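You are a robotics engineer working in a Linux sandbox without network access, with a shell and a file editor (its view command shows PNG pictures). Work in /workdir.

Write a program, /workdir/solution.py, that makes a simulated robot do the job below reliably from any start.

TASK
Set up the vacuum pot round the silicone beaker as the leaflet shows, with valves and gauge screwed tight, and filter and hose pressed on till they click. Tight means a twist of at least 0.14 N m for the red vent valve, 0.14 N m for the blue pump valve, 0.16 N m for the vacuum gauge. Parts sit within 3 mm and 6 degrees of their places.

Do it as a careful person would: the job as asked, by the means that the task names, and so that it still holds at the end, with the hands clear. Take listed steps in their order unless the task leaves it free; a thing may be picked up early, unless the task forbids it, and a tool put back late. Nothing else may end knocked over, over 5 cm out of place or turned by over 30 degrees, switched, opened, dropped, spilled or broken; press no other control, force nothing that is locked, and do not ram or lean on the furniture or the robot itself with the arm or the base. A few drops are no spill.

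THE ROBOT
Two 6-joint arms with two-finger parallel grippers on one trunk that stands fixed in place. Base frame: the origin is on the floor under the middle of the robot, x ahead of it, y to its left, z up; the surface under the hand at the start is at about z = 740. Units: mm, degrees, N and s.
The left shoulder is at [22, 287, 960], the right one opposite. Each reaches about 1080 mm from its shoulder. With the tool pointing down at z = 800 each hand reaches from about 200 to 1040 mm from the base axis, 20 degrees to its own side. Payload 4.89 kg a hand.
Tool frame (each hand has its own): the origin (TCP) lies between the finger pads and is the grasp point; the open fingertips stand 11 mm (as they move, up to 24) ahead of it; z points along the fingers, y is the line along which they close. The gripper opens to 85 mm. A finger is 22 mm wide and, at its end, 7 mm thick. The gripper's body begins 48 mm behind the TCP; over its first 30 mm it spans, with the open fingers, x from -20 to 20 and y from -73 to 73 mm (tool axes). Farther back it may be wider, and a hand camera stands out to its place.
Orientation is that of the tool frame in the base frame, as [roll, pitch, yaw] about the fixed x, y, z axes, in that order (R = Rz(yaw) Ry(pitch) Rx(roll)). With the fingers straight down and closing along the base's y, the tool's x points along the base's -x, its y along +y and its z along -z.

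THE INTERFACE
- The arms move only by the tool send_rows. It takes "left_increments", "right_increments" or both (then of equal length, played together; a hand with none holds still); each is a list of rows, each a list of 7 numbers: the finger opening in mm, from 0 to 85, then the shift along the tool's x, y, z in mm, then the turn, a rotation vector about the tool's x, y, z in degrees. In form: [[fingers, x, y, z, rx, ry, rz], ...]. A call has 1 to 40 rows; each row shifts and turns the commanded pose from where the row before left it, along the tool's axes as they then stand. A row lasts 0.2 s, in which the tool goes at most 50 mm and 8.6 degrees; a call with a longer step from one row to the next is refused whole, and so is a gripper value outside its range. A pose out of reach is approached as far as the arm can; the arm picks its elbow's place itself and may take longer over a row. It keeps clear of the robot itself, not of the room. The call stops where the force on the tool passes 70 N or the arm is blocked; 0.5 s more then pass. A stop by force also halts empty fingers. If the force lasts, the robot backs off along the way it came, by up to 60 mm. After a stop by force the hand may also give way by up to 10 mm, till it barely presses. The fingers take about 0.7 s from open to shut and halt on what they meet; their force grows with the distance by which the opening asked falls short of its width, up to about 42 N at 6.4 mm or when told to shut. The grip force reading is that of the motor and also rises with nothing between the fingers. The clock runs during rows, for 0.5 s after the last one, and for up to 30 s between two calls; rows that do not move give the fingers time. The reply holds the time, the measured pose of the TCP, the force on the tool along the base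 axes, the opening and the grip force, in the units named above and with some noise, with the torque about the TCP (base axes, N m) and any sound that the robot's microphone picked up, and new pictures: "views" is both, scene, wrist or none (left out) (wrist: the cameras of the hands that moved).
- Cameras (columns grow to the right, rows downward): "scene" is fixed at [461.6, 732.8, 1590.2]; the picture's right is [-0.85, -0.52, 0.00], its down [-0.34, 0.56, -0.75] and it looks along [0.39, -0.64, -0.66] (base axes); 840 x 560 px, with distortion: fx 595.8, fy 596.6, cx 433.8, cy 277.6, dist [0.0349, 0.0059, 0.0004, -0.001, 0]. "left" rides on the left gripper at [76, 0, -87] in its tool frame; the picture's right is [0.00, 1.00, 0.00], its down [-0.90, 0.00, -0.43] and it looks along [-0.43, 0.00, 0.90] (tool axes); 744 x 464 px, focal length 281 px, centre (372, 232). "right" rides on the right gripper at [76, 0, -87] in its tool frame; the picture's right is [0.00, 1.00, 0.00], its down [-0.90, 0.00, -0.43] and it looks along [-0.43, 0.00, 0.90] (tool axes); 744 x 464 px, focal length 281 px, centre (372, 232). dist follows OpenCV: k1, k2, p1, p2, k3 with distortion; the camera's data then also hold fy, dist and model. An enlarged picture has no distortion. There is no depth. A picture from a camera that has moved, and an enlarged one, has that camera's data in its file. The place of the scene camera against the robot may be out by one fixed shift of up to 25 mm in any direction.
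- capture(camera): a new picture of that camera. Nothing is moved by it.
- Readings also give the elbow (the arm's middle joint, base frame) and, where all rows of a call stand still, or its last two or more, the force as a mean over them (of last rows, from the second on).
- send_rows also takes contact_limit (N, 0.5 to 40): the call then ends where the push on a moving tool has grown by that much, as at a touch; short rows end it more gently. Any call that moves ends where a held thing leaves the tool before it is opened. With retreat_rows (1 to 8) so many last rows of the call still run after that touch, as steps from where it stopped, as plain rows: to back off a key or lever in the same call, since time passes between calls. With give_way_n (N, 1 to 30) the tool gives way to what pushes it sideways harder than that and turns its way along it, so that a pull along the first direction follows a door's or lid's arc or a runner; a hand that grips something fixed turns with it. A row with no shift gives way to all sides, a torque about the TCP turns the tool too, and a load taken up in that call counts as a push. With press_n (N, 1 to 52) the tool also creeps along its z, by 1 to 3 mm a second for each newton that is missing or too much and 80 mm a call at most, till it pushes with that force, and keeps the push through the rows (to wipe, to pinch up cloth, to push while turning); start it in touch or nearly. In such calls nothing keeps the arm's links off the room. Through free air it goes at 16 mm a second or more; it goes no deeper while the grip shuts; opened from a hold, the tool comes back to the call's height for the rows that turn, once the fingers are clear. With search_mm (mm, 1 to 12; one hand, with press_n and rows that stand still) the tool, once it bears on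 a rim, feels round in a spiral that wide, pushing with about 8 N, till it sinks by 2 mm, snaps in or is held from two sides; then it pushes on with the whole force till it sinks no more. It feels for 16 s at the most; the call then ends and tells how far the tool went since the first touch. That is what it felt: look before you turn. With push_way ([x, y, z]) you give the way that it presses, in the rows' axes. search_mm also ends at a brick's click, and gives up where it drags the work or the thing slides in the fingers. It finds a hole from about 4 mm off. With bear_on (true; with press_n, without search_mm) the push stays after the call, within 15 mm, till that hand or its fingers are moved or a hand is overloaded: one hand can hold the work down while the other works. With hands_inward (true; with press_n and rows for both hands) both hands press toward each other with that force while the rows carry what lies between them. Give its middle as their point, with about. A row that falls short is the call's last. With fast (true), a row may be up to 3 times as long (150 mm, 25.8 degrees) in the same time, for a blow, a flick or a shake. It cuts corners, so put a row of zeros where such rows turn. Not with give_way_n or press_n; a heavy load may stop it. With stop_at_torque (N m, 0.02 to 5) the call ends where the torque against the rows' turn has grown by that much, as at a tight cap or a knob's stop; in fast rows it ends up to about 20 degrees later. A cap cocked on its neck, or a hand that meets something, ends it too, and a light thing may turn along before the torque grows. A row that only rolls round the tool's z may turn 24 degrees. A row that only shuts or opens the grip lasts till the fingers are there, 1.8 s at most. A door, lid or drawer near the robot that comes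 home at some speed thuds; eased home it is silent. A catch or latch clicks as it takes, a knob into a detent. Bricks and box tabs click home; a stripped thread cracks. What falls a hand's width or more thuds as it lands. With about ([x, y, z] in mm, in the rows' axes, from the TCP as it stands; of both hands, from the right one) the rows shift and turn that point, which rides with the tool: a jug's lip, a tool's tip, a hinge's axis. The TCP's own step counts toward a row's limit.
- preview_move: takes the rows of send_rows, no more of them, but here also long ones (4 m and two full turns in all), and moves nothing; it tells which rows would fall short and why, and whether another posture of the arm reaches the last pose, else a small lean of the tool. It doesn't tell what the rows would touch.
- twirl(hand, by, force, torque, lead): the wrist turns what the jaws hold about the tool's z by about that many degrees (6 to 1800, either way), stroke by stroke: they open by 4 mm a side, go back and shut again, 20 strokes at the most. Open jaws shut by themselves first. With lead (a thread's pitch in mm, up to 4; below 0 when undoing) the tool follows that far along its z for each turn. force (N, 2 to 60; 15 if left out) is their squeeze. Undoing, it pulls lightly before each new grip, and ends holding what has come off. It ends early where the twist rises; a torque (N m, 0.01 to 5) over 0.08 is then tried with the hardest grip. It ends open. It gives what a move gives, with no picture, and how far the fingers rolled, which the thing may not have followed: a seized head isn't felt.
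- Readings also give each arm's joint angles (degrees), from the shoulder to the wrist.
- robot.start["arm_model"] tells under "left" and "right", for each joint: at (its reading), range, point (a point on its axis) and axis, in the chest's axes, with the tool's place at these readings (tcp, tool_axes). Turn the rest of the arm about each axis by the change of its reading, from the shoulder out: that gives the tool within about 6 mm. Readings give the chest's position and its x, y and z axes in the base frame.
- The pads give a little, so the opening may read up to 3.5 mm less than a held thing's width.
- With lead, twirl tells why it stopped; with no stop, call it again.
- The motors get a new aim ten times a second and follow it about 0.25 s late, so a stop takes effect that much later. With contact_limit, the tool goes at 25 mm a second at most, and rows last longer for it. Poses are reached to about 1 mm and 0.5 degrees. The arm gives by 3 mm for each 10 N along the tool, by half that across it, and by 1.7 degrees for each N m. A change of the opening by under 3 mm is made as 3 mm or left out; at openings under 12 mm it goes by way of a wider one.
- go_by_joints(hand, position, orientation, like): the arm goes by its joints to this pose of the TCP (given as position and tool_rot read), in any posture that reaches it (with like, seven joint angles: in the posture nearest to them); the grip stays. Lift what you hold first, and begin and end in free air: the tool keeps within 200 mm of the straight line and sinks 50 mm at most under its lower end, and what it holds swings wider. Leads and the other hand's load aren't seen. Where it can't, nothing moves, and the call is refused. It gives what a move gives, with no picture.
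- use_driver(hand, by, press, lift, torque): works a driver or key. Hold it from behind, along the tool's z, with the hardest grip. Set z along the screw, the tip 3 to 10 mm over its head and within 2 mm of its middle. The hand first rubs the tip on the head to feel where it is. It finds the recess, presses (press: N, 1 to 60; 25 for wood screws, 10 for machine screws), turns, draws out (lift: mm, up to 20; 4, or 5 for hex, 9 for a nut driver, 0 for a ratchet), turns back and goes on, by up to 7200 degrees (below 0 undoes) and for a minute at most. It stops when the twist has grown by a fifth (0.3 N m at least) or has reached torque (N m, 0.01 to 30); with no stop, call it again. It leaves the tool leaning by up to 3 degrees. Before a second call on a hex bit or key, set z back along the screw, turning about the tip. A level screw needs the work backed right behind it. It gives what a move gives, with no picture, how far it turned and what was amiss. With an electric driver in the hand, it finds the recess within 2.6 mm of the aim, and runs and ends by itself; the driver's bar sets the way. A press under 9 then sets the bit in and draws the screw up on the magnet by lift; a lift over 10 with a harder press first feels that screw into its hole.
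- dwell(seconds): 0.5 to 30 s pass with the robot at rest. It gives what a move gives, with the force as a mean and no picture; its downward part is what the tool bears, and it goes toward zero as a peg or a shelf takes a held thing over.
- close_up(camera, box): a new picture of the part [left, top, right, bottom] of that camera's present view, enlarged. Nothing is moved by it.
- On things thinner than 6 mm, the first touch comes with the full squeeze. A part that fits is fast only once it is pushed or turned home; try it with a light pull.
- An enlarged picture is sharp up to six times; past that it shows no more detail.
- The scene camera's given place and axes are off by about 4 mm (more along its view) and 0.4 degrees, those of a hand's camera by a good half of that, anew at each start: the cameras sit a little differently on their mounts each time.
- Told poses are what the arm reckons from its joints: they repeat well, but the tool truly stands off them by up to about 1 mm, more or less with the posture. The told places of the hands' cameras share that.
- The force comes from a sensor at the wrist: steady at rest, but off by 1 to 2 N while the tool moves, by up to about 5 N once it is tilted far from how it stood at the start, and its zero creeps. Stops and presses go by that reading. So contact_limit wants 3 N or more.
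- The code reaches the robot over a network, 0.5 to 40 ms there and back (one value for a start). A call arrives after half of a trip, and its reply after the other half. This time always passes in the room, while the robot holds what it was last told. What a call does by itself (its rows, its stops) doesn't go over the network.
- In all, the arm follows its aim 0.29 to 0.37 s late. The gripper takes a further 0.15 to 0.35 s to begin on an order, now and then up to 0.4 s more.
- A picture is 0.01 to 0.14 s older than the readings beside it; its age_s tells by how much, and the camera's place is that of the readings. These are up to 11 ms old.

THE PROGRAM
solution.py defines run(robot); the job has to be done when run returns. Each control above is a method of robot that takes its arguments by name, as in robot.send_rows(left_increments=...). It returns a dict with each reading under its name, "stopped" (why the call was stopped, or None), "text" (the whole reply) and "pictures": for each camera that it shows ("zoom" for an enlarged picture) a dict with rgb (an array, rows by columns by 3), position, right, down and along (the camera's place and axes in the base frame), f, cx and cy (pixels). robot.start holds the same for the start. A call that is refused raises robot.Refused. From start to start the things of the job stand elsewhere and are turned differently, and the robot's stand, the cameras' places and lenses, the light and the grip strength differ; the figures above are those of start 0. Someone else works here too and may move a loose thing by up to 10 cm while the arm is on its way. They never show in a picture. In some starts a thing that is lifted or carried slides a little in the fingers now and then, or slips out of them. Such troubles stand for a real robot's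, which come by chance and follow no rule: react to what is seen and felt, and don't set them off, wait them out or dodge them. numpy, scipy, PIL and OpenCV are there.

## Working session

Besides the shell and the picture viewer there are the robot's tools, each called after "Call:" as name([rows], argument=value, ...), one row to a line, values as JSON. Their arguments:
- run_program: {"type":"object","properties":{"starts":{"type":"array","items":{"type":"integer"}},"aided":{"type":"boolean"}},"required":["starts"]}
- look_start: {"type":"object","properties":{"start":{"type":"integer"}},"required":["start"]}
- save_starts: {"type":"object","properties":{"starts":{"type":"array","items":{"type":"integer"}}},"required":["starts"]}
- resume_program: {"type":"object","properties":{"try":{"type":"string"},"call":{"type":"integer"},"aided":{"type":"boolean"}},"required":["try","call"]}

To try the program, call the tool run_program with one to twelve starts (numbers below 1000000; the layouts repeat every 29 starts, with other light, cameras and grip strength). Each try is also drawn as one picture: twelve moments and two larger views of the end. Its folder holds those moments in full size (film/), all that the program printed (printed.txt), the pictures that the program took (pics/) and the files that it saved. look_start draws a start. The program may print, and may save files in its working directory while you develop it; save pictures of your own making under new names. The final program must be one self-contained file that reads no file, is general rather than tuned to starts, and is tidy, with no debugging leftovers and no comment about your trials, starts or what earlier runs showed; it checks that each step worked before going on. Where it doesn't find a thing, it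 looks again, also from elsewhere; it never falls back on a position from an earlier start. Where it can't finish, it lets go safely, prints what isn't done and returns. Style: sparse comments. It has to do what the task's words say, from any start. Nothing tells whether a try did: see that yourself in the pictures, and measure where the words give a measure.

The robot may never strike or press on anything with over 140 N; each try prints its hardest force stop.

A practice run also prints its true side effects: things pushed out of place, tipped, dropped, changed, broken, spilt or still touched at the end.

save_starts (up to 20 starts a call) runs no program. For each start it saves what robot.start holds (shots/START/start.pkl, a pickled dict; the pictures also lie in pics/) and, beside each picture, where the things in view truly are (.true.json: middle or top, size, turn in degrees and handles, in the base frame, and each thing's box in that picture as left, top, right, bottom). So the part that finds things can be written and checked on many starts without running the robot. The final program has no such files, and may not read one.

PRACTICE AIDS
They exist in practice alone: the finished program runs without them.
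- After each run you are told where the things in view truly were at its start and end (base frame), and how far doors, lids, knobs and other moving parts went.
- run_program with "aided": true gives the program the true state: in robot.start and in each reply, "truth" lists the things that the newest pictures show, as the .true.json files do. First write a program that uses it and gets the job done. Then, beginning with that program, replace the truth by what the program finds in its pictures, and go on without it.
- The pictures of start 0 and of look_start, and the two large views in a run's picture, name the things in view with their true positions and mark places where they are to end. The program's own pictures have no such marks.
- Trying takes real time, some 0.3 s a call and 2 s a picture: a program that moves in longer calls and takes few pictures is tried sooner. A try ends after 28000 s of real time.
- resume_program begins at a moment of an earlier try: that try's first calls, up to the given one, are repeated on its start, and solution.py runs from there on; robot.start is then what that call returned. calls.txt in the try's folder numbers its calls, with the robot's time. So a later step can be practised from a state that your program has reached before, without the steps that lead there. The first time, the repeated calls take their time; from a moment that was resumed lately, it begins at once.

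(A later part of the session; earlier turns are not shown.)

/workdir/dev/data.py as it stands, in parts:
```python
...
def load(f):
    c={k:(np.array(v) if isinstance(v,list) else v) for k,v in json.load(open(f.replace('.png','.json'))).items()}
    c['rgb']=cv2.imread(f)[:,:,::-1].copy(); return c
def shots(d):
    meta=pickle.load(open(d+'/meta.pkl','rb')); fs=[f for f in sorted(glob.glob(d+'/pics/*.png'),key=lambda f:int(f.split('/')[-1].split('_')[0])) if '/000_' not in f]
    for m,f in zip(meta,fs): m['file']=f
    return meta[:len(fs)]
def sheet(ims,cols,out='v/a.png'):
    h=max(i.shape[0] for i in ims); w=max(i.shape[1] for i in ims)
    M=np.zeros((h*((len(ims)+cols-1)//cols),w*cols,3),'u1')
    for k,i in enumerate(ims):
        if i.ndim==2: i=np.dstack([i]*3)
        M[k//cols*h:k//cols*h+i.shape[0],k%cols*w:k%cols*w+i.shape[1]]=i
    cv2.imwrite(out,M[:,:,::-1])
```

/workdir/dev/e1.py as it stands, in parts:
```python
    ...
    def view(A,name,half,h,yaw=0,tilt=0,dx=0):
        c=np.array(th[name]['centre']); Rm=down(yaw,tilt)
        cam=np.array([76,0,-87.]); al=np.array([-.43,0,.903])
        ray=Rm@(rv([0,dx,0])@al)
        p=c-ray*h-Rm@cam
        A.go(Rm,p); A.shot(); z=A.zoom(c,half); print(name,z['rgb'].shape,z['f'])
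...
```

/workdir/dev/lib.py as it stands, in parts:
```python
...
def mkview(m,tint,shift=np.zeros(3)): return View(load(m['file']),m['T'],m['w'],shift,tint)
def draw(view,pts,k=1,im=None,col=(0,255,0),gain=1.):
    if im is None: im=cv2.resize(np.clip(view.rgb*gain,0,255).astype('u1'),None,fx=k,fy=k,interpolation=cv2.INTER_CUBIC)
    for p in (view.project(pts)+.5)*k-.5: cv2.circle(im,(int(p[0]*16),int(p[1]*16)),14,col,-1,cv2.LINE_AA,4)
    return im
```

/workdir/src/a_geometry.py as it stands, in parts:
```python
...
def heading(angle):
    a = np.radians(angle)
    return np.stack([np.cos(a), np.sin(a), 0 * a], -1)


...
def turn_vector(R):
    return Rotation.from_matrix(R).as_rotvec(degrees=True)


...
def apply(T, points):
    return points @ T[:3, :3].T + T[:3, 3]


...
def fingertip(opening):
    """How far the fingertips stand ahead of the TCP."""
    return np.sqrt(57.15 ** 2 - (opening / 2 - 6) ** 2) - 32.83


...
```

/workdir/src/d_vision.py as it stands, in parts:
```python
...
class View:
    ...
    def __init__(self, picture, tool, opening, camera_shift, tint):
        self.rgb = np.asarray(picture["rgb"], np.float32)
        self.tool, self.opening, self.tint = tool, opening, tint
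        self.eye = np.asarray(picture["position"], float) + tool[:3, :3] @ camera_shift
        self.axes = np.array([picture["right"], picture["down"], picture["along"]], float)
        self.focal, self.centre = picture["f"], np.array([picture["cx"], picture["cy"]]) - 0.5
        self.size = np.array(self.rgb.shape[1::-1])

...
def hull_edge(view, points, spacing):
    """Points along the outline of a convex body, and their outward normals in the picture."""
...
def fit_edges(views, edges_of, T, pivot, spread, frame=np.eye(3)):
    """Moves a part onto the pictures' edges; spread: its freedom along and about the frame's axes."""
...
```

```bash
cd /workdir; cat src/c_arm.py src/d_vision.py
```

```text
# ---------------------------------------------------------------- arms

UPPER_ARM, FOREARM, WRIST_OFFSET, WRIST_LINK, HAND_LENGTH = 425.0, 392.0, 134.0, 100.0, 242.1
JOINT_LOW = np.array([-160, -80, 12, -55, 22, -171])
JOINT_HIGH = np.array([160, 105, 150, 255, 158, 171])


@dataclass
class Room:
    """What an arm has to keep clear of: the table top and spheres (x, y, z, radius)."""
    table: float
    spheres: np.ndarray


class Arm:
    def __init__(self, robot, name):
        self.robot, self.name = robot, name
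        self.side = 1 if name == "left" else -1
        self.base = np.add(robot.start["chest position"], robot.start["arm_model"][name]["point"][0])
        self.reply = robot.start
        self.aim = self.pose
        self.opening = min(85.0, self.width)
        self.load = NO_SPHERES
        self.floor = None

    def reading(self, what):
        return np.asarray(self.reply[f"{self.name}_{what}"], float)

    @property
    def pose(self):
        return pose(Rotation.from_euler("xyz", self.reading("tool_rot"), degrees=True).as_matrix(),
                    self.reading("position"))

    @property
    def width(self):
        return float(self.reading("gripper_width"))

    def solve(self, T):
        """Joint angles, the points elbow to flange, and whether each pose is within reach."""
        x, z = T[:, :3, 0], T[:, :3, 2]
        wrist = T[:, :3, 3] - HAND_LENGTH * z - self.base
        radius = np.maximum(np.hypot(wrist[:, 0], wrist[:, 1]), WRIST_OFFSET)
        pan = azimuth(wrist) + self.side * np.degrees(np.arcsin(WRIST_OFFSET / radius))
        out, across = heading(pan), heading(pan + 90)
        link = unit(np.cross(z, across) + 1e-9)
        bend = wrist - WRIST_LINK * link
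        far, high = (bend * out).sum(1), bend[:, 2]
        cosine = (far ** 2 + high ** 2 - UPPER_ARM ** 2 - FOREARM ** 2) / (2 * UPPER_ARM * FOREARM)
        q3 = np.arccos(np.clip(cosine, -1, 1))
        q2 = np.arctan2(far, high) - np.arctan2(FOREARM * np.sin(q3), UPPER_ARM + FOREARM * np.cos(q3))
        droop = (np.arctan2((link * out).sum(1), link[:, 2]) + np.pi / 2) % (2 * np.pi) - np.pi / 2
        q5 = np.arccos(-self.side * (z * across).sum(1))
        q6 = self.side * np.arctan2((np.cross(link, x) * z).sum(1), -(link * x).sum(1))
        q = np.c_[-self.side * pan, np.degrees(np.c_[q2, q3, q2 + q3 + np.pi / 2 - droop, q5, q6])]
        elbow = UPPER_ARM * (np.sin(q2)[:, None] * out + np.cos(q2)[:, None] * Z)
        chain = np.stack([elbow, bend + self.side * WRIST_OFFSET * across, bend, wrist, wrist + 55 * z], 1)
        reachable = (radius > 300) & (q > JOINT_LOW).all(1) & (q < JOINT_HIGH).all(1)
        return q, chain + self.base, reachable

    def clearance(self, T, room, opening=None, load=NO_SPHERES, tips_to_table=0.0):
        """Least distance of arm, hand and load from the room at each pose; -inf out of reach."""
        _, chain, reachable = self.solve(T)
        result = np.full(len(T), -np.inf)
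        if not reachable.any():
            return result
        T, chain = T[reachable], chain[reachable]
        centres, radii = room.spheres[:, :3], room.spheres[:, 3]
        boxes = hand_boxes(self.width if opening is None else opening)
        points = corners(boxes)
        heights = np.concatenate([points, points * [1, -1, 1]], 1) @ T[:, 2, :3].T + T[:, 2, 3] - room.table
        heights[:2] += tips_to_table
        gap = np.minimum(heights.min((0, 1)), chain[:, 1:, 2].min(1) - 65 - room.table)
        if len(load):
            gap = np.minimum(gap, (T[:, 2, :3] @ load[:, :3].T - load[:, 3]).min(1) + T[:, 2, 3] - room.table)
        for i, (tool, links) in enumerate(zip(T, chain)):
            if gap[i] < 0 or not len(radii):
                continue
            local = (centres - tool[:3, 3]) @ tool[:3, :3]
            near = np.linalg.norm(local, axis=1) - radii < 230
            tall = centres[:, 2] + radii > links[:, 2].min() - 110
            if near.any():
                mirrored = np.c_[local[near, 0], abs(local[near, 1]), local[near, 2]]
                gap[i] = min(gap[i], (box_distance(mirrored[:, None], boxes[:, 0], boxes[:, 1]).min(1) - radii[near]).min())
                if len(load):
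                    apart = np.linalg.norm(local[near, None] - load[:, :3], axis=2) - load[:, 3]
                    gap[i] = min(gap[i], (apart.min(1) - radii[near]).min())
            if tall.any():
                gap[i] = min(gap[i], (segment_distance(centres[tall], links[:-1], links[1:]) - radii[tall] - 62).min())
        result[reachable] = gap
        return result

    def follows(self, path):
        q, _, reachable = self.solve(path)
        return reachable[1:].all() and abs(np.diff(q, axis=0)).max() < 40

    def send(self, rows, **options):
        for first in range(0, len(rows), 40):
            batch = [[float(v) for v in row] for row in rows[first:first + 40]]
            self.reply = self.robot.send_rows(**{f"{self.name}_increments": batch}, **options)
            for row in batch:
                self.aim = self.aim @ pose(turn(row[4:]), row[1:4])
            short = "out of reach" in self.reply["text"]
            if self.reply["stopped"] or short or "press_n" in options:
                self.aim = self.pose
            if self.reply["stopped"] or short:
                return False
        return True

    def play(self, path, **options):
        """Runs through the poses; tells whether it got to the last one."""
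        steps = np.linalg.inv(np.concatenate([self.aim[None], path[:-1]])) @ path
        rows = np.c_[np.full(len(path), self.opening), steps[:, :3, 3], turn_vector(steps[:, :3, :3])]
        return self.send(rows, **options)

    def line(self, goal, step=20.0, **options):
        return self.play(between(self.aim, goal, step, 8.0), **options)

    def rest(self, rows=3, **options):
        return self.send([[self.opening, 0, 0, 0, 0, 0, 0]] * rows, **options)

    def grip(self, opening):
        self.opening = opening
        self.rest(1)
        return self.width

    def route(self, goal, room, opening=None, step=45.0, swing=8.2, level=False):
        """A clear path from the present aim to the goal, or None."""
        start = self.aim
        ends = self.clearance(np.array([start, goal]), room, opening, self.load)
        if ends[1] == -np.inf:
            return None
        spare = np.minimum(ends - 1.5, 20).clip(-100)

        def leg(A, B):
            for laps in (0, 1, -1):
                path = between(A, B, step, swing, laps)
                if self.follows(np.concatenate([A[None], path])):
                    fine = between(A, B, 15, 5, laps)
                    away = [np.linalg.norm(fine[:, :3, 3] - end[:3, 3], axis=1) for end in (start, goal)]
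                    need = np.minimum(20, np.minimum(spare[0] + 0.15 * away[0], spare[1] + 0.15 * away[1]))
                    return path if (self.clearance(fine, room, opening, self.load) >= need).all() else None
            return None

        def raised(T, height, inward):
            toward_base = unit((self.base - T[:3, 3]) * [1, 1, 0])
            return shifted(T, max(0, room.table + height - T[2, 3]) * Z + inward * toward_base)

        def detours():
            yield []
            for height, inward in product((120, 180, 240, 300), (0, 50, 120)):
                up, over = raised(start, height, inward), raised(goal, height, inward)
                yield [up]
                yield [over]
                yield [up, over]
            rng = np.random.default_rng(0)
            for _ in range(150):
                height = rng.uniform(170, 340)
                middle = self.base + rng.uniform(450, 720) * heading(-self.side * rng.uniform(0, 35))
                middle[2] = room.table + height + 30
                yaw = rng.uniform(-180, 180)
                R = turn(yaw * Z) @ start[:3, :3] if level else leaning(yaw, 0)
                up, over = (raised(T, height, rng.uniform(0, 150)) for T in (start, goal))
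                yield [up, pose(R, middle), over]

        for stops in detours():
            stops = [T for T in stops if not np.allclose(T, start) and not np.allclose(T, goal)]
            if stops and not self.solve(np.array(stops))[2].all():
                continue
            legs = []
            for A, B in zip([start] + stops, stops + [goal]):
                legs.append(leg(A, B))
                if legs[-1] is None:
                    break
            else:
                return np.concatenate(legs)
        return None


# ---------------------------------------------------------------- pictures

def ramp(value, low, high):
    return np.clip((value - low) / (high - low), 0, 1)


def chroma(rgb):
    log = np.log(rgb + 4)
    return log[..., [0, 2]] - log[..., [1]]


def painted(paint, rgb, tint):
    """From 0 to 1, how well colours match a paint; tint is the table's chroma in this camera."""
    u, v = np.moveaxis(chroma(rgb) - tint, -1, 0)
    if paint == "red":
        return ramp(u + 0.25 * v, 0.25, 0.5)
    if paint == "blue":
        return ramp(v - u, 0.6, 1.0)
    if paint == "brass":
        return ramp(-v, 0.25, 0.6) * ramp(u, -0.25, -0.1)
    if paint == "bronze":
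        return ramp(u - v, 0.12, 0.3) * ramp(-u, -0.5, -0.35)
    if paint == "pale":
        return ramp(v - u, 0.12, 0.3)
    return ramp(-np.hypot(u / 0.11, v / 0.2), -1.2, -0.8)


def frustum_blocks(solid, eye, points):
    """Which lines of sight from eye to points pass through the solid (all in its part's frame)."""
    span = length(solid.b - solid.a)
    axis, start, way = (solid.b - solid.a) / span, eye - solid.a, points - eye
    s0, ds = start @ axis, way @ axis + 1e-9
    ends = np.sort([(0.2 - s0) / ds, (span - 0.2 - s0) / ds], 0).clip(0, 1)
    off, drift = start - s0 * axis, way - np.outer(ds, axis)
    nearest = (-(drift @ off) / ((drift ** 2).sum(1) + 1e-9)).clip(*ends)
    t = np.array([ends[0], ends[1], nearest])
    radius = np.linalg.norm(off + t[..., None] * drift, axis=-1)
    outer = solid.ra + (solid.rb - solid.ra) * (s0 + t * ds) / span
    bore = solid.bore + outer - solid.rb if solid.bore else -1
    return (ends[1] > ends[0]) & (radius < outer - 0.4).any(0) & (radius > bore + 0.4).any(0)


class View:
    """A hand camera's picture, with the hand as it stood."""

    def __init__(self, picture, tool, opening, camera_shift, tint):
        self.rgb = np.asarray(picture["rgb"], np.float32)
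        self.tool, self.opening, self.tint = tool, opening, tint
        self.eye = np.asarray(picture["position"], float) + tool[:3, :3] @ camera_shift
        self.axes = np.array([picture["right"], picture["down"], picture["along"]], float)
        self.focal, self.centre = picture["f"], np.array([picture["cx"], picture["cy"]]) - 0.5
        self.size = np.array(self.rgb.shape[1::-1])

    def depth(self, points):
        return np.maximum((points - self.eye) @ self.axes[2], 1.0)

    def project(self, points):
        return self.centre + self.focal * ((points - self.eye) @ self.axes[:2].T) / self.depth(points)[..., None]

    def colours(self, pixels, blur=0.5):
        u, v = np.moveaxis(np.float32(pixels).clip(-10, 1e4), -1, 0)
        return cv2.remap(cv2.GaussianBlur(self.rgb, (0, 0), blur), u, v, cv2.INTER_LINEAR, borderMode=cv2.BORDER_REPLICATE)

    def hand_mask(self):
        mask = np.zeros(self.rgb.shape[:2], np.uint8)
        for box, side in product(corners(hand_boxes(self.opening)[:5] + [[-1] * 3, [1] * 3]), (1, -1)):
            pixels = self.project(apply(self.tool, box * [1, side, 1])).clip(-2e4, 2e4)
            cv2.fillConvexPoly(mask, cv2.convexHull(np.int32(pixels)), 1)
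        return mask

    def sees(self, points, things=(), hand=True):
        """Which points lie in the picture, hidden neither by the hand nor by the (solids, pose) things."""
        pixels = self.project(points)
        seen = (pixels > 2).all(1) & (pixels < self.size - 3).all(1)
        if hand:
            to_tool = np.linalg.inv(self.tool)
            eye = apply(to_tool, self.eye)
            way = apply(to_tool, points) - eye + 1e-9
            for (low, high), side in product(hand_boxes(self.opening)[:5], (1, -1)):
                t = np.sort([(corner * [1, side, 1] - eye) / way for corner in (low - 0.7, high + 0.7)], 0)
                seen &= t[0].max(1).clip(0) > t[1].min(1).clip(None, 1)
        for solids, T in things:
            inverse = np.linalg.inv(T)
            eye, local = apply(inverse, self.eye), apply(inverse, points)
            for solid in solids:
                if solid.opaque:
                    seen &= ~frustum_blocks(solid, eye, local)
        return seen


def hull_edge(view, points, spacing):
    """Points along the outline of a convex body, and their outward normals in the picture."""
    pixels = view.project(points)
    order = cv2.convexHull(np.float32(pixels), returnPoints=False)[:, 0]
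    order = np.r_[order, order[0]]
    sides = np.diff(pixels[order], axis=0)
    run = np.r_[0, np.cumsum(np.linalg.norm(sides, axis=1))]
    count = int(np.clip(run[-1] * view.depth(points).mean() / view.focal / spacing, 12, 160))
    at = (np.arange(count) + 0.5) * run[-1] / count
    k = np.searchsorted(run, at) - 1
    t = ((at - run[k]) / (run[k + 1] - run[k]))[:, None]
    return points[order[k]] * (1 - t) + points[order[k + 1]] * t, unit(sides[k])[:, ::-1] * [1, -1]


def outline(view, solids, T, others=()):
    """The visible edges of a part: points, outward normals and the paint within."""
    edges = []
    for solid in solids:
        spacing = 1.0 + solid.rb / 40
        edges.append((*hull_edge(view, apply(T, solid.hull_points()), spacing), solid.paint))
        if solid.bore:
            for radius in (solid.bore, solid.rb):
                edges.append((*hull_edge(view, apply(T, solid.circle(solid.b, radius, 128)), spacing), ""))
    points, normals = (np.vstack([edge[k] for edge in edges]) for k in (0, 1))
    paints = np.concatenate([[edge[2]] * len(edge[0]) for edge in edges])
    seen = view.sees(points, [(solids, T), *others])
    return points[seen], normals[seen], paints[seen]


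def edge_strengths(view, points, normals, paints, step):
    """How much each point looks like its edge, at 41 offsets of step mm along its normal."""
    scale = step * view.focal / view.depth(points)
    offsets = np.arange(-22, 23)[:, None] * (scale[:, None] * normals)[:, None]
    strip = view.colours(view.project(points)[:, None] + offsets, max(0.5, 0.5 * np.median(scale)))
    inner, outer = (strip[:, :-4] + strip[:, 1:-3]) / 2, (strip[:, 3:-1] + strip[:, 4:]) / 2
    contrast = np.linalg.norm(inner - outer, axis=2) / (np.linalg.norm(inner + outer, axis=2) / 2 + 30)
    strength = contrast / (contrast + 0.15)
    for paint in set(paints) - {""}:
        rows = paints == paint
        change = painted(paint, strip[rows, :-4], view.tint) - painted(paint, strip[rows, 4:], view.tint)
        strength[rows] *= 0.2 + 1.3 * change.clip(0)
    return strength


@dataclass
class Fit:
    pose: np.ndarray
    score: float = 0.0
    count: int = 0


def fit_edges(views, edges_of, T, pivot, spread, frame=np.eye(3)):
    """Moves a part onto the pictures' edges; spread: its freedom along and about the frame's axes."""
    spread = np.asarray(spread, float)
    total, rng, result = np.zeros(6), np.random.default_rng(0), Fit(T)
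    finest = max(0.1, min(0.4 * float(view.depth(pivot)) / view.focal for view in views))
    widest = max(finest, 0.11 * spread[:3].max())
    for stage, step in enumerate((widest, np.sqrt(widest * finest), finest, finest)):
        centre = pivot + frame @ (total * spread)[:3]
        now = pose(np.eye(3), centre - pivot) @ about(pivot, frame @ (total * spread)[3:]) @ T
        slopes, strengths = [], []
        for view in views:
            points, normals, paints = edges_of(view, now)
            if len(points):
                moves = [0 * points + axis for axis in frame.T] + [np.radians(np.cross(axis, points - centre)) for axis in frame.T]
                gain = view.depth(points) / view.focal / step
                slopes.append(np.stack([((view.project(points + 0.1 * move) - view.project(points)) * normals).sum(1) * 10 * gain
                                        for move in moves], 1) * spread)
                strengths.append(edge_strengths(view, points, normals, paints, step))
        if sum(map(len, slopes)) < 12:
            return Fit(T)
        slope, strength = np.vstack(slopes), np.vstack(strengths)
        rows = np.arange(len(slope))

        def quality(changes):
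            at = (changes @ slope.T + 20).clip(0, 39.999)
            low = at.astype(int)
            return (strength[rows, low] * (1 + low - at) + strength[rows, low + 1] * (at - low)).mean(-1)

        change = np.zeros(6)
        if stage < 2:
            width = np.minimum(1.0, (10 if stage else 20) / (abs(slope).max(0) + 1e-9))
            for _ in range(6):
                trials = change + width * rng.standard_normal((400, 6))
                best = trials[np.argsort(0.01 * ((trials + total) ** 2).sum(1) - quality(trials))[:12]]
                change, width = best[0], 0.5 * width + 0.25 * best.std(0)
        else:
            for window in (4.0, 3.0, 2.0, 2.0):
                pull = np.exp(-0.5 * ((np.arange(41) - 20 - (slope @ change)[:, None]) / window) ** 2)
                peak = (strength * pull)[:, 1:-1].argmax(1) + 1
                for _ in range(2):
                    peak = (peak + strength[rows[:, None], peak[:, None] + [-1, 0, 1]].argmax(1) - 1).clip(1, 39)
                before, top, after = (strength[rows, peak + k] for k in (-1, 0, 1))
                found = peak - 20 + ((after - before) / (4 * top - 2 * before - 2 * after).clip(1e-6)).clip(-1, 1)
                weight = (top * step / 0.6) ** 2 / (1 + ((found - slope @ change) / window) ** 2) ** 2
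                change = np.linalg.solve((slope.T * weight) @ slope + np.eye(6), (slope.T * weight) @ found - total)
        total += change
        result = Fit(pose(np.eye(3), frame @ (total * spread)[:3]) @ about(pivot, frame @ (total * spread)[3:]) @ T,
                     float(quality(change)), len(rows))
    return result


def fit_part(views, name, T, spread, frame=np.eye(3), others=(), solids=None):
    solids = solids or SHAPES[name]
    return fit_edges(views, lambda view, at: outline(view, solids, at, others), T, middle_of(name, T), spread, frame)
```

```bash
cd /workdir; cat dev/dbg.py dev/data.py dev/lib.py dev/e15.py; cat shots/0/pics/000_scene.true.json | head -150
```

```text
np.set_printoptions(precision=2, suppress=True, linewidth=200)
def truth(r): return {t['name']:t for t in r.get('truth',[])}
def extra(r):
    return [l.replace('the commanded pose now lies on the row\'s line, as far along as the tool got','') for l in r['text'].split('\n') if not l.startswith(('left_','right_','clock','chest')) and 'joints allow' not in l]
def show(a,what=''):
    print(a.name,what,'at',a.pose[:3,3],'err',a.pose[:3,3]-a.aim[:3,3],'F',a.reading('wrist_force'),'Tq',a.reading('wrist_torque'),'w',a.width,a.reading('grasp_force'),'t',a.reply['clock'],extra(a.reply))
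def pj(c,P):
    d=np.asarray(P,float)-c['position']; z=d@c['along']
    return c['cx']+c['f']*(d@c['right'])/z, c['cy']+c['f']*(d@c['down'])/z
def tw(a,*names,P=None,half=30):
    r=a.robot.capture(camera=a.name); t=truth(r)
    for n in t:
        if any(k in n for k in names): print('   truth',n,t[n]['centre'],t[n]['yaw'],t[n]['tilt'],t[n]['foot_top_z'])
    if P is not None:
        c=r['pictures'][a.name]; u,v=pj(c,P); h=half*c['f']/((np.array(P)-c['position'])@c['along'])
        a.robot.close_up(camera=a.name,box=[int(x) for x in (max(0,u-h*1.6),max(0,v-h),min(744,u+h*1.6),min(464,v+h))])
    return t
def ring(c,r,z,rr,n): return np.c_[np.array([c[0],c[1],z])+r*heading(np.arange(n)*360/n),np.full(n,rr)]
import pickle,glob,sys,json,numpy as np,cv2
def load(f):
    c={k:(np.array(v) if isinstance(v,list) else v) for k,v in json.load(open(f.replace('.png','.json'))).items()}
    c['rgb']=cv2.imread(f)[:,:,::-1].copy(); return c
def shots(d):
    meta=pickle.load(open(d+'/meta.pkl','rb')); fs=[f for f in sorted(glob.glob(d+'/pics/*.png'),key=lambda f:int(f.split('/')[-1].split('_')[0])) if '/000_' not in f]
    for m,f in zip(meta,fs): m['file']=f
    return meta[:len(fs)]
def sheet(ims,cols,out='v/a.png'):
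    h=max(i.shape[0] for i in ims); w=max(i.shape[1] for i in ims)
    M=np.zeros((h*((len(ims)+cols-1)//cols),w*cols,3),'u1')
    for k,i in enumerate(ims):
        if i.ndim==2: i=np.dstack([i]*3)
        M[k//cols*h:k//cols*h+i.shape[0],k%cols*w:k%cols*w+i.shape[1]]=i
    cv2.imwrite(out,M[:,:,::-1])
import sys,glob,time; sys.path.insert(0,'/workdir/dev')
from data import *
for f in sorted(glob.glob('/workdir/src/[a-e]_*.py')): exec(compile(open(f).read(),f,'exec'))
np.set_printoptions(precision=2, suppress=True, linewidth=200)
NAMES={'pot':'vacuum pot','beaker':'silicone beaker','gasket':'rubber gasket','lid':'acrylic lid','red valve':'red vent valve','blue valve':'blue pump valve','gauge':'vacuum gauge','filter':'air filter','coupler':'blue hose coupler'}
def tint_of(m):
    im=load(m['file'])['rgb'].astype('f4'); return np.median(chroma(im[20:240,260:500]).reshape(-1,2),0)
def mkview(m,tint,shift=np.zeros(3)): return View(load(m['file']),m['T'],m['w'],shift,tint)
def draw(view,pts,k=1,im=None,col=(0,255,0),gain=1.):
    if im is None: im=cv2.resize(np.clip(view.rgb*gain,0,255).astype('u1'),None,fx=k,fy=k,interpolation=cv2.INTER_CUBIC)
    for p in (view.project(pts)+.5)*k-.5: cv2.circle(im,(int(p[0]*16),int(p[1]*16)),14,col,-1,cv2.LINE_AA,4)
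    return im
import pickle
def run(robot):
    A={n:Arm(robot,n) for n in ('left','right')}; meta=[]; T={}
    room=Room(878+130,NO_SPHERES)
    def shot(a,label):
        r=robot.capture(camera=a.name); t=truth(r); T.update(t); meta.append(dict(label=label,arm=a.name,T=a.pose,w=a.width,truth=t)); return r['pictures'][a.name],t
    def zoom(a,label,box):
        robot.close_up(camera=a.name,box=[int(v) for v in box]); meta.append(dict(label=label,arm=a.name,T=a.pose,w=a.width,truth=dict(T)))
    def go(a,G):
        p=a.route(G,room); 
        if p is None: print('no route',a.name,G[:3,3]); return
        a.play(p); show(a)
    L,R=A['left'],A['right']; done=set()
    for a,p,k in ((L,(760,440,1190),'L1'),(R,(760,-290,1190),'R1'),(R,(740,-40,1180),'R2')):
        go(a,pose(leaning(90*a.side,25),p)); c,t=shot(a,k)
        if k[1]=='1': zoom(a,'fingers',(196,225,548,445))
        for n in t:
            if n in done or not any(q in n for q in ('valve','filter','coupler','vacuum gauge','beaker')): continue
            u,v=pj(c,t[n]['centre'])
            if 30<v<265 and 50<u<694: done.add(n); zoom(a,n,(u-62,max(0,v-39),u+62,max(0,v-39)+78))
    print('unseen',[n for n in T if n not in done])
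    pickle.dump(meta,open('meta.pkl','wb'))
{"time_s": 0.0, "things": [{"name": "vacuum pot", "centre": [787.0, 30.0, 929.0], "size": [236.0, 177.0, 102.0], "yaw": -92.0, "tilt": 0, "foot_top_z": [878.0, 980.0], "box": [436, 213, 547, 326]}, {"name": "silicone beaker", "centre": [633.0, 115.0, 918.0], "size": [57.0, 57.0, 80.0], "yaw": 71.0, "tilt": 0, "foot_top_z": [878.0, 958.0], "box": [535, 308, 578, 371]}, {"name": "rubber gasket", "centre": [940.0, 270.0, 887.0], "size": [195.0, 195.0, 18.0], "yaw": -90.0, "tilt": 0, "foot_top_z": [878.0, 896.0], "box": [263, 295, 391, 395]}, {"name": "acrylic lid", "centre": [712.0, 385.0, 899.0], "size": [177.0, 177.0, 43.0], "yaw": -22.0, "tilt": 0, "foot_top_z": [878.0, 921.0], "box": [339, 408, 479, 540]}, {"name": "red vent valve", "centre": [940.0, -144.0, 891.0], "size": [27.0, 27.0, 54.0], "yaw": 129.0, "tilt": 90, "foot_top_z": [878.0, 905.0], "box": [452, 200, 468, 218]}, {"name": "blue pump valve", "centre": [616.0, -77.0, 891.0], "size": [27.0, 27.0, 54.0], "yaw": -62.0, "tilt": 90, "foot_top_z": [878.0, 905.0], "box": [596, 271, 614, 297]}, {"name": "vacuum gauge", "centre": [893.0, -247.0, 897.0], "size": [47.0, 47.0, 39.0], "yaw": 138.0, "tilt": 0, "foot_top_z": [878.0, 917.0], "box": [493, 174, 517, 200]}, {"name": "air filter", "centre": [719.0, -233.0, 887.0], "size": [19.0, 19.0, 36.0], "yaw": 106.0, "tilt": 90, "foot_top_z": [878.0, 897.0], "box": [577, 213, 587, 230]}, {"name": "blue hose coupler", "centre": [766.0, -227.0, 886.0], "size": [19.0, 30.0, 36.0], "yaw": 166.0, "tilt": 90, "foot_top_z": [875.0, 898.0], "box": [546, 208, 568, 223]}, {"name": "gauge block", "centre": [855.0, -170.0, 885.0], "size": [80.0, 60.0, 14.0], "yaw": -90.0, "tilt": 0, "foot_top_z": [878.0, 892.0], "box": [489, 201, 526, 220]}]}
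```

View /workdir/start0/pics/000_scene.png

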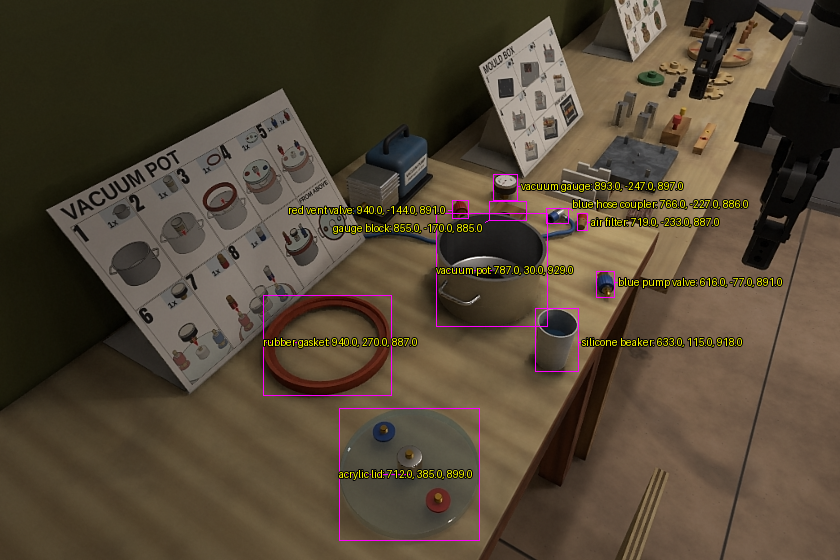

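```bash
cd /workdir; ls runs/020_start29 runs/020_start29/pics; cat > /tmp/s.py <<'E'
import sys; sys.path.insert(0,'dev')
from data import *
ms=shots('runs/020_start29')
print([m['label'] for m in ms])
sheet([load(m['file'])['rgb'] for m in ms if m['label'] in('L1','R1','R2','fingers')][:4],2)
E
python /tmp/s.py
```

```text
runs/020_start29:
calls.txt
film
film.png
meta.pkl
pics
printed.txt
solution.py

runs/020_start29/pics:
000_left.json
000_left.png
000_right.json
000_right.png
000_scene.json
000_scene.png
002_left.json
002_left.png
003_zoom.json
003_zoom.png
006_right.json
006_right.png
007_zoom.json
007_zoom.png
008_zoom.json
008_zoom.png
009_zoom.json
009_zoom.png
010_zoom.json
010_zoom.png
011_zoom.json
011_zoom.png
012_zoom.json
012_zoom.png
014_right.json
014_right.png
015_zoom.json
015_zoom.png
['L1', 'fingers', 'R1', 'fingers', 'red vent valve', 'blue pump valve', 'vacuum gauge', 'air filter', 'blue hose coupler', 'R2', 'silicone beaker']
```

View /workdir/v/a.png

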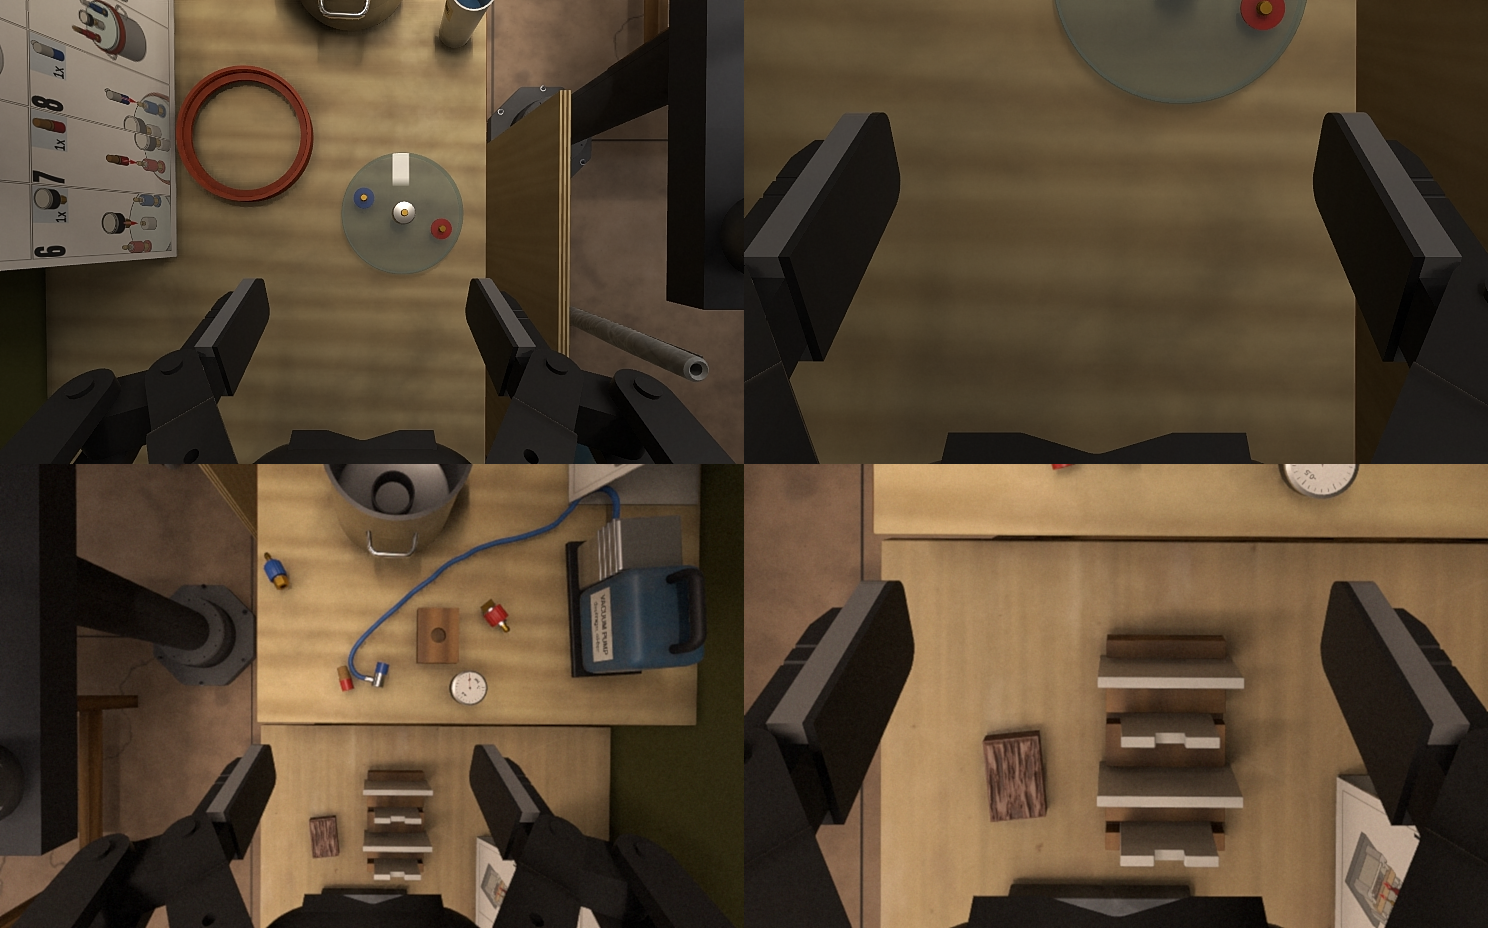

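```bash
cd /workdir; python - <<'E'
import re
s=open('src/d_vision.py').read()
s=s.replace('''    def __init__(self, picture, tool, opening, camera_shift, tint):
        self.rgb = np.asarray(picture["rgb"], np.float32)
        self.tool, self.opening, self.tint = tool, opening, tint
        self.eye = np.asarray(picture["position"], float) + tool[:3, :3] @ camera_shift
        self.axes = np.array([picture["right"], picture["down"], picture["along"]], float)
''','''    def __init__(self, picture, tool, opening, mount_error, tint):
        self.rgb = np.asarray(picture["rgb"], np.float32)
        self.tool, self.opening, self.tint, self.blurred = tool, opening, tint, {}
        correction = tool @ mount_error @ np.linalg.inv(tool)
        self.eye = apply(correction, np.asarray(picture["position"], float))
        self.axes = np.array([picture["right"], picture["down"], picture["along"]]) @ correction[:3, :3].T
''')
s=s.replace('''        u, v = np.moveaxis(np.float32(pixels).clip(-10, 1e4), -1, 0)
        return cv2.remap(cv2.GaussianBlur(self.rgb, (0, 0), blur), u, v, cv2.INTER_LINEAR, borderMode=cv2.BORDER_REPLICATE)
''','''        level = round(np.log(blur) / np.log(1.4))
        if level not in self.blurred:
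            self.blurred[level] = cv2.GaussianBlur(self.rgb, (0, 0), 1.4 ** level)
        u, v = np.moveaxis(np.float32(pixels).clip(-10, 1e4), -1, 0)
        return cv2.remap(self.blurred[level], u, v, cv2.INTER_LINEAR, borderMode=cv2.BORDER_REPLICATE)
''')
s+='''

def pad_edges(view, T):
    """The outline of the front part of both finger pads."""
    gap, tip = view.opening / 2, fingertip(view.opening)
    arc = PAD_CORNER * heading(np.linspace(0, 90, 8))[:, :2] + [PAD_HALF - PAD_CORNER, tip - PAD_CORNER]
    profile = np.vstack([arc, [[PAD_HALF, tip - 37]]])
    edges = []
    for side in (1, -1):
        pad = np.array([[mirror * x, side * y, z] for x, z in profile for mirror in (1, -1) for y in (gap, gap + PAD_THICK)])
        points, normals = hull_edge(view, apply(T, pad), 0.7)
        local = apply(np.linalg.inv(T), points)
        front = local[:, 2] > tip - np.where(local[:, 0] > 0, 8, 30)
        edges.append((points[front], normals[front]))
    points, normals = (np.vstack([edge[k] for edge in edges]) for k in (0, 1))
    return points, normals, np.full(len(points), "")


def mount_error_of(view):
    """How the camera sits on the hand against its told place, from where it shows the finger pads."""
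    fit = fit_edges([view], pad_edges, view.tool, view.eye, [2.5, 2.5, 2.5, 0.25, 0.25, 0.25])
    return np.linalg.inv(fit.pose) @ view.tool, fit.score
PAD_HALF,PAD_CORNER,PAD_THICK=11,4,7.3
'''
open('src/d_vision.py','w').write(s)
s=open('dev/lib.py').read()
s=s.replace('shift=np.zeros(3)','shift=np.eye(4)')
open('dev/lib.py','w').write(s)
E
cat > dev/t_fing.py <<'E'
from lib import *
ims=[];E=[]
for d in sorted(glob.glob('runs/020_*')):
    ms=shots(d)
    for m in ms:
        if m['label']=='fingers':
            v=mkview(m,np.zeros(2)); t=time.time(); e,s=mount_error_of(v)
            c=np.array([76,0,-87.]); tip=np.array([0,0,11.])
            E.append(np.r_[apply(e,tip)-tip,turn_vector(e[:3,:3])])
            print(d[-2:],m['arm'],m['w'],E[-1],round(s,2),round(time.time()-t,2))
            v2=mkview(m,np.zeros(2),e); p,n,_=pad_edges(v2,v2.tool)
            im=draw(v2,p[::2],k=2,gain=1.6); ims.append(np.hstack([im[150:750,0:420],im[150:750,-420:]]))
print(np.mean(E,0),np.std(E,0))
sheet(ims[:4],2)
E
python dev/t_fing.py
```

```text
29 left 85.1 [ 0.02  1.55  3.44 -0.03  0.04 -0.02] 0.66 0.04
29 right 85.1 [ 1.19 -0.08  1.71  0.01  0.02 -0.01] 0.65 0.04
30 left 85.2 [ 0.7  -0.19 -3.35  0.02 -0.03  0.01] 0.59 0.04
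30 right 85.2 [ 0.59  0.6   3.19 -0.07  0.04  0.03] 0.67 0.04
31 left 85.2 [ 1.94 -0.65 -0.62 -0.04  0.02  0.04] 0.64 0.04
31 right 85.2 [-1.95  0.45  1.77 -0.08 -0.02  0.05] 0.64 0.04
32 left 85.1 [ 1.24  0.45 -1.13  0.07  0.   -0.06] 0.63 0.04
32 right 85.1 [-0.09  0.81  0.12  0.08 -0.   -0.1 ] 0.66 0.04
33 left 85.1 [-1.27  0.47  1.51  0.11 -0.01 -0.1 ] 0.62 0.04
33 right 85.1 [-0.25  0.71 -1.76  0.02 -0.02 -0.02] 0.69 0.04
34 left 85.2 [-0.78  1.46  1.34  0.04  0.   -0.08] 0.66 0.04
34 right 85.2 [-4.22 -2.32  5.09  0.07 -0.    0.02] 0.67 0.04
35 left 85.1 [ 0.46 -0.43 -1.28  0.05 -0.02 -0.02] 0.6 0.04
35 right 85.1 [-0.53 -0.25  4.73  0.06  0.05 -0.05] 0.63 0.04
36 left 85.3 [-2.09  0.76 -2.22 -0.02 -0.06 -0.01] 0.63 0.04
36 right 85.3 [-1.67 -1.61  2.99  0.1   0.01 -0.02] 0.67 0.04
37 left 85.1 [-1.31 -3.97 -0.09  0.05 -0.02  0.07] 0.31 0.03
37 right 85.1 [-2.09  3.18  5.14  0.07  0.03 -0.16] 0.64 0.03
38 left 85.1 [-1.44 -0.99  3.72  0.03  0.02  0.01] 0.62 0.03
38 right 85.1 [-0.73 -2.91 -2.83  0.   -0.05  0.07] 0.7 0.03
39 left 85.2 [ 0.65 -1.84  2.6   0.1   0.04 -0.02] 0.65 0.03
39 right 85.2 [ 0.87 -1.23 -1.91  0.02 -0.01  0.02] 0.71 0.03
40 left 85.1 [ 0.76  2.25  3.03 -0.02  0.04 -0.03] 0.62 0.03
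40 right 85.1 [-0.92 -1.46  3.63  0.11  0.03 -0.03] 0.69 0.04
[-0.46 -0.22  1.2   0.03  0.   -0.02] [1.38 1.61 2.57 0.05 0.03 0.05]
```

View /workdir/v/a.png

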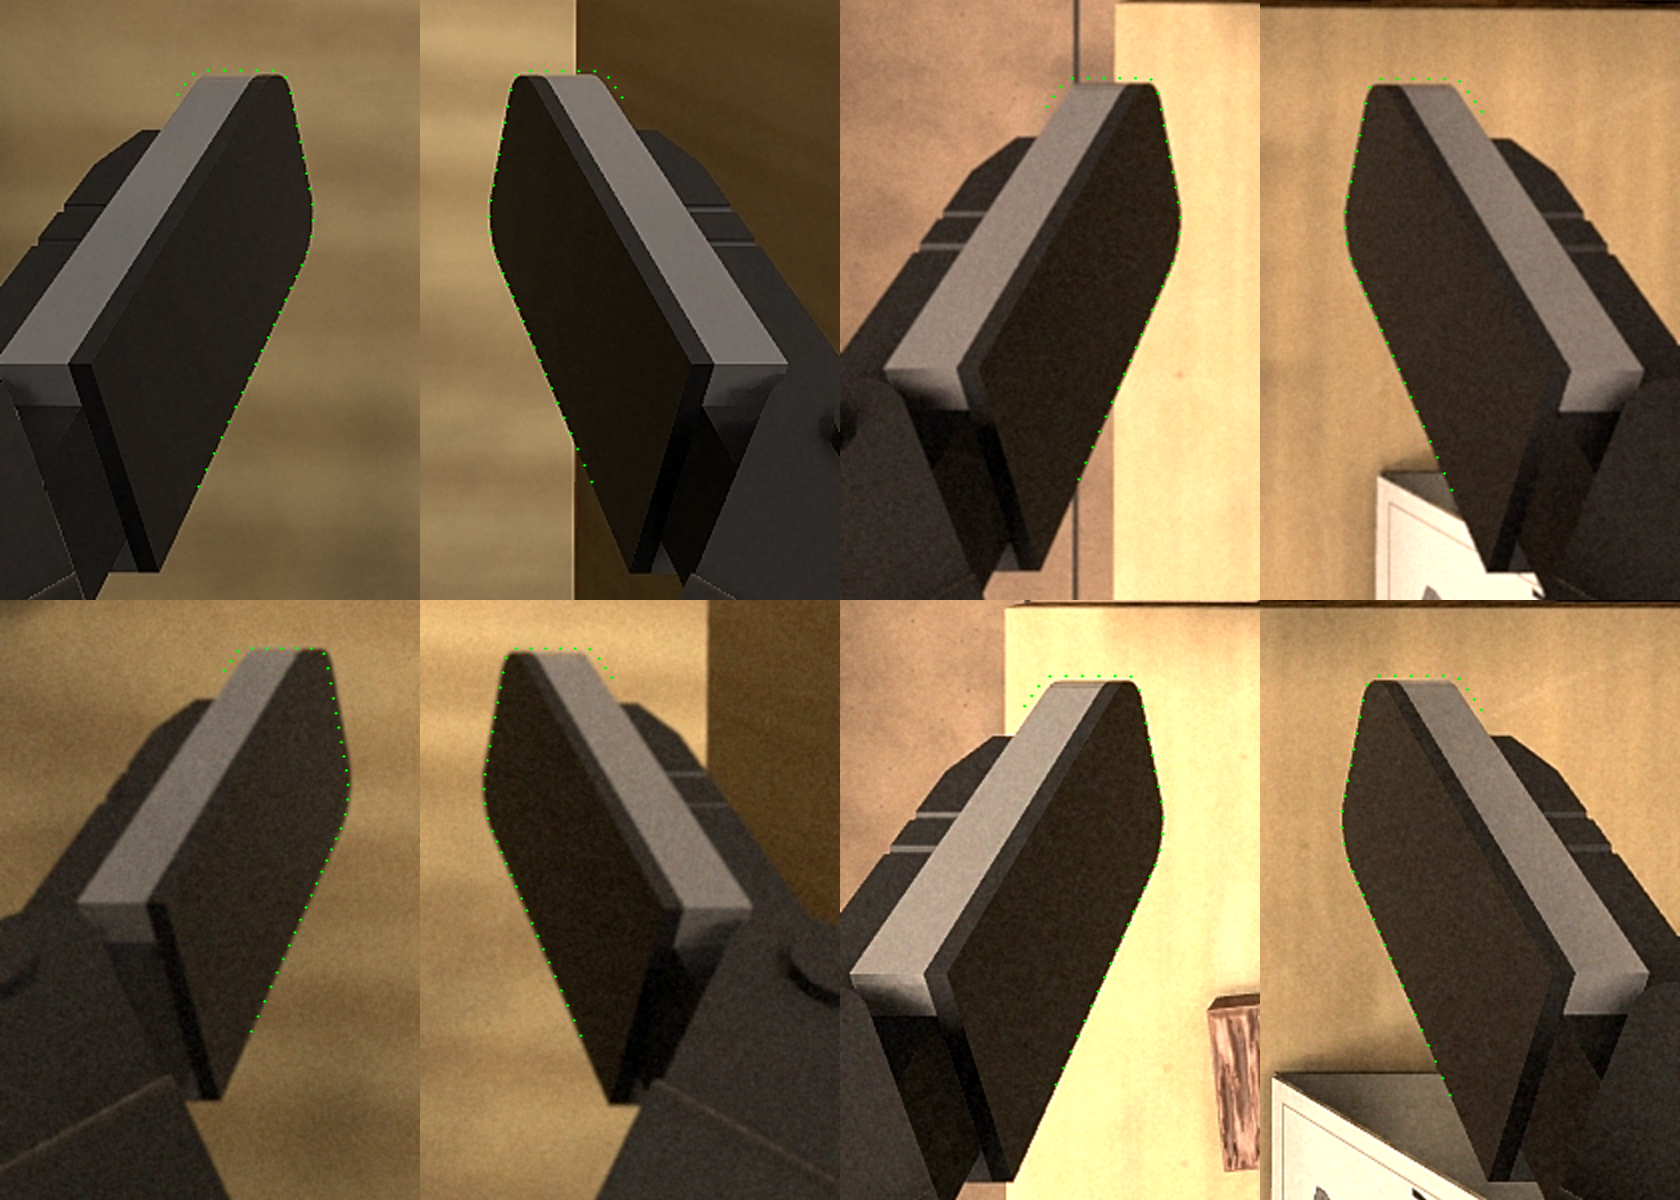

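```bash
cd /workdir; python - <<'E'
s=open('src/d_vision.py').read()
i=s.index('def pad_edges'); j=s.index('def mount_error_of')
s=s[:i]+'''def pad_edges(view, T):
    """The outline of both finger pads."""
    gap, tip = view.opening / 2, fingertip(view.opening) + PAD_TIP
    arc = PAD_CORNER * heading(np.linspace(0, 90, 8))[:, :2] + [PAD_HALF - PAD_CORNER, tip - PAD_CORNER]
    profile = np.vstack([arc, [[PAD_HALF, tip - PAD_LENGTH]]])
    edges = []
    for side in (1, -1):
        pad = np.array([[mirror * x, side * y, z] for x, z in profile for mirror in (1, -1) for y in (gap, gap + PAD_THICK)])
        points, normals = hull_edge(view, apply(T, pad), 0.5)
        x, _, z = apply(np.linalg.inv(T), points).T
        free = (z > tip - PAD_LENGTH + 0.1) | (x < 0.1 - PAD_HALF)
        edges.append((points[free], normals[free]))
    points, normals = (np.vstack([edge[k] for edge in edges]) for k in (0, 1))
    return points, normals, np.full(len(points), "")


'''+s[j:]
s=s.replace('PAD_HALF,PAD_CORNER,PAD_THICK=11,4,7.3','PAD_HALF,PAD_CORNER,PAD_THICK,PAD_LENGTH,PAD_TIP=11,4,7.3,37.5,0')
open('src/d_vision.py','w').write(s)
E
cat > dev/t_fing2.py <<'E'
import lib
from lib import *
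from scipy.optimize import minimize
V=[mkview(m,np.zeros(2)) for d in sorted(glob.glob('runs/020_*')) for m in shots(d) if m['label']=='fingers']
def ev(p,pr=False):
    lib.PAD_HALF,lib.PAD_CORNER,lib.PAD_THICK,lib.PAD_LENGTH=p
    R=[mount_error_of(v) for v in V]
    if pr:
        tip=np.array([0,0,11.]); E=np.array([np.r_[apply(e,tip)-tip,turn_vector(e[:3,:3]),s] for e,s in R]); print(E,E.mean(0),E.std(0))
    return -np.median([s for e,s in R])
p=np.array([11,4,7.3,37.5])
for it in range(2):
  for k,vals in enumerate([np.arange(10.2,11.3,.2),np.arange(3,5.6,.5),np.arange(6.6,7.9,.2),np.arange(36,39,.4)]):
    r=[]
    for x in vals: q=p.copy(); q[k]=x; r.append(ev(q))
    p[k]=vals[np.argmin(r)]; print(k,vals,-np.array(r)*100)
ev(p,True); print(p)
ims=[]
for v in V[:2]:
    e,s=mount_error_of(v); v.eye=apply(v.tool@e@np.linalg.inv(v.tool),v.eye); v.axes=v.axes@(v.tool@e@np.linalg.inv(v.tool))[:3,:3].T
    p,n,_=pad_edges(v,v.tool); im=draw(v,p[::2],k=2,gain=1.6); ims.append(np.hstack([im[150:780,0:400],im[150:780,-400:]]))
sheet(ims,2)
E
python dev/t_fing2.py
```

```text
0 [10.2 10.4 10.6 10.8 11.  11.2] [65.71 71.1  68.89 55.89 47.46 46.74]
1 [3.  3.5 4.  4.5 5.  5.5] [71.82 71.97 71.1  70.31 69.85 69.23]
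2 [6.6 6.8 7.  7.2 7.4 7.6 7.8] [52.81 61.46 68.94 72.01 71.5  67.61 58.51]
3 [36.  36.4 36.8 37.2 37.6 38.  38.4 38.8] [69.7  69.6  70.49 71.51 71.75 69.07 68.12 67.54]
0 [10.2 10.4 10.6 10.8 11.  11.2] [64.31 71.75 69.35 63.1  49.13 45.82]
1 [3.  3.5 4.  4.5 5.  5.5] [70.85 71.75 70.89 70.29 69.32 68.54]
2 [6.6 6.8 7.  7.2 7.4 7.6 7.8] [52.46 61.27 68.69 71.75 71.21 66.88 58.27]
3 [36.  36.4 36.8 37.2 37.6 38.  38.4 38.8] [69.7  69.6  70.49 71.51 71.75 69.07 68.12 67.54]
[[ 0.43  1.56  3.29 -0.01  0.03 -0.01  0.73]
 [ 1.71 -0.07  1.51  0.    0.01 -0.    0.72]
 [ 1.19 -0.26 -3.85  0.14 -0.04 -0.08  0.63]
 [ 0.99  0.58  3.05 -0.09  0.04  0.03  0.76]
 [ 2.38 -0.65 -0.82 -0.04  0.03  0.05  0.71]
 [-1.42  0.44  1.63 -0.13 -0.01  0.06  0.7 ]
 [ 1.71  0.45 -1.44  0.1  -0.   -0.08  0.69]
 [ 0.37  0.8  -0.1   0.08  0.02 -0.11  0.72]
 [-0.73  0.52  1.19  0.13 -0.01 -0.09  0.68]
 [ 0.12  0.71 -2.24  0.01 -0.02 -0.01  0.76]
 [-0.37  1.47  1.19  0.05  0.02 -0.09  0.73]
 [-3.86 -2.35  4.93  0.05 -0.01  0.    0.74]
 [ 1.02 -0.42 -1.41  0.09 -0.03 -0.03  0.64]
 [ 0.02 -0.25  4.53  0.03  0.07 -0.05  0.73]
 [-1.68  0.77 -2.37 -0.   -0.04 -0.02  0.67]
 [-1.29 -1.65  2.78  0.1   0.01 -0.04  0.75]
 [-0.92 -4.03 -0.04  0.05 -0.01  0.07  0.41]
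 [-1.61  3.22  4.96  0.05  0.05 -0.15  0.67]
 [-1.   -0.99  3.56  0.02  0.02  0.02  0.69]
 [-0.33 -2.91 -3.2  -0.05 -0.06  0.1   0.74]
 [ 1.03 -1.83  2.42  0.11  0.03 -0.01  0.71]
 [ 1.22 -1.24 -2.22  0.01 -0.02  0.03  0.77]
 [ 1.28  2.29  2.89  0.02  0.04 -0.01  0.69]
 [-0.52 -1.52  3.3   0.15  0.04 -0.1   0.76]] [-0.01 -0.22  0.98  0.04  0.01 -0.02  0.7 ] [1.39 1.63 2.62 0.07 0.03 0.06 0.07]
[10.4  3.5  7.2 37.6]
```

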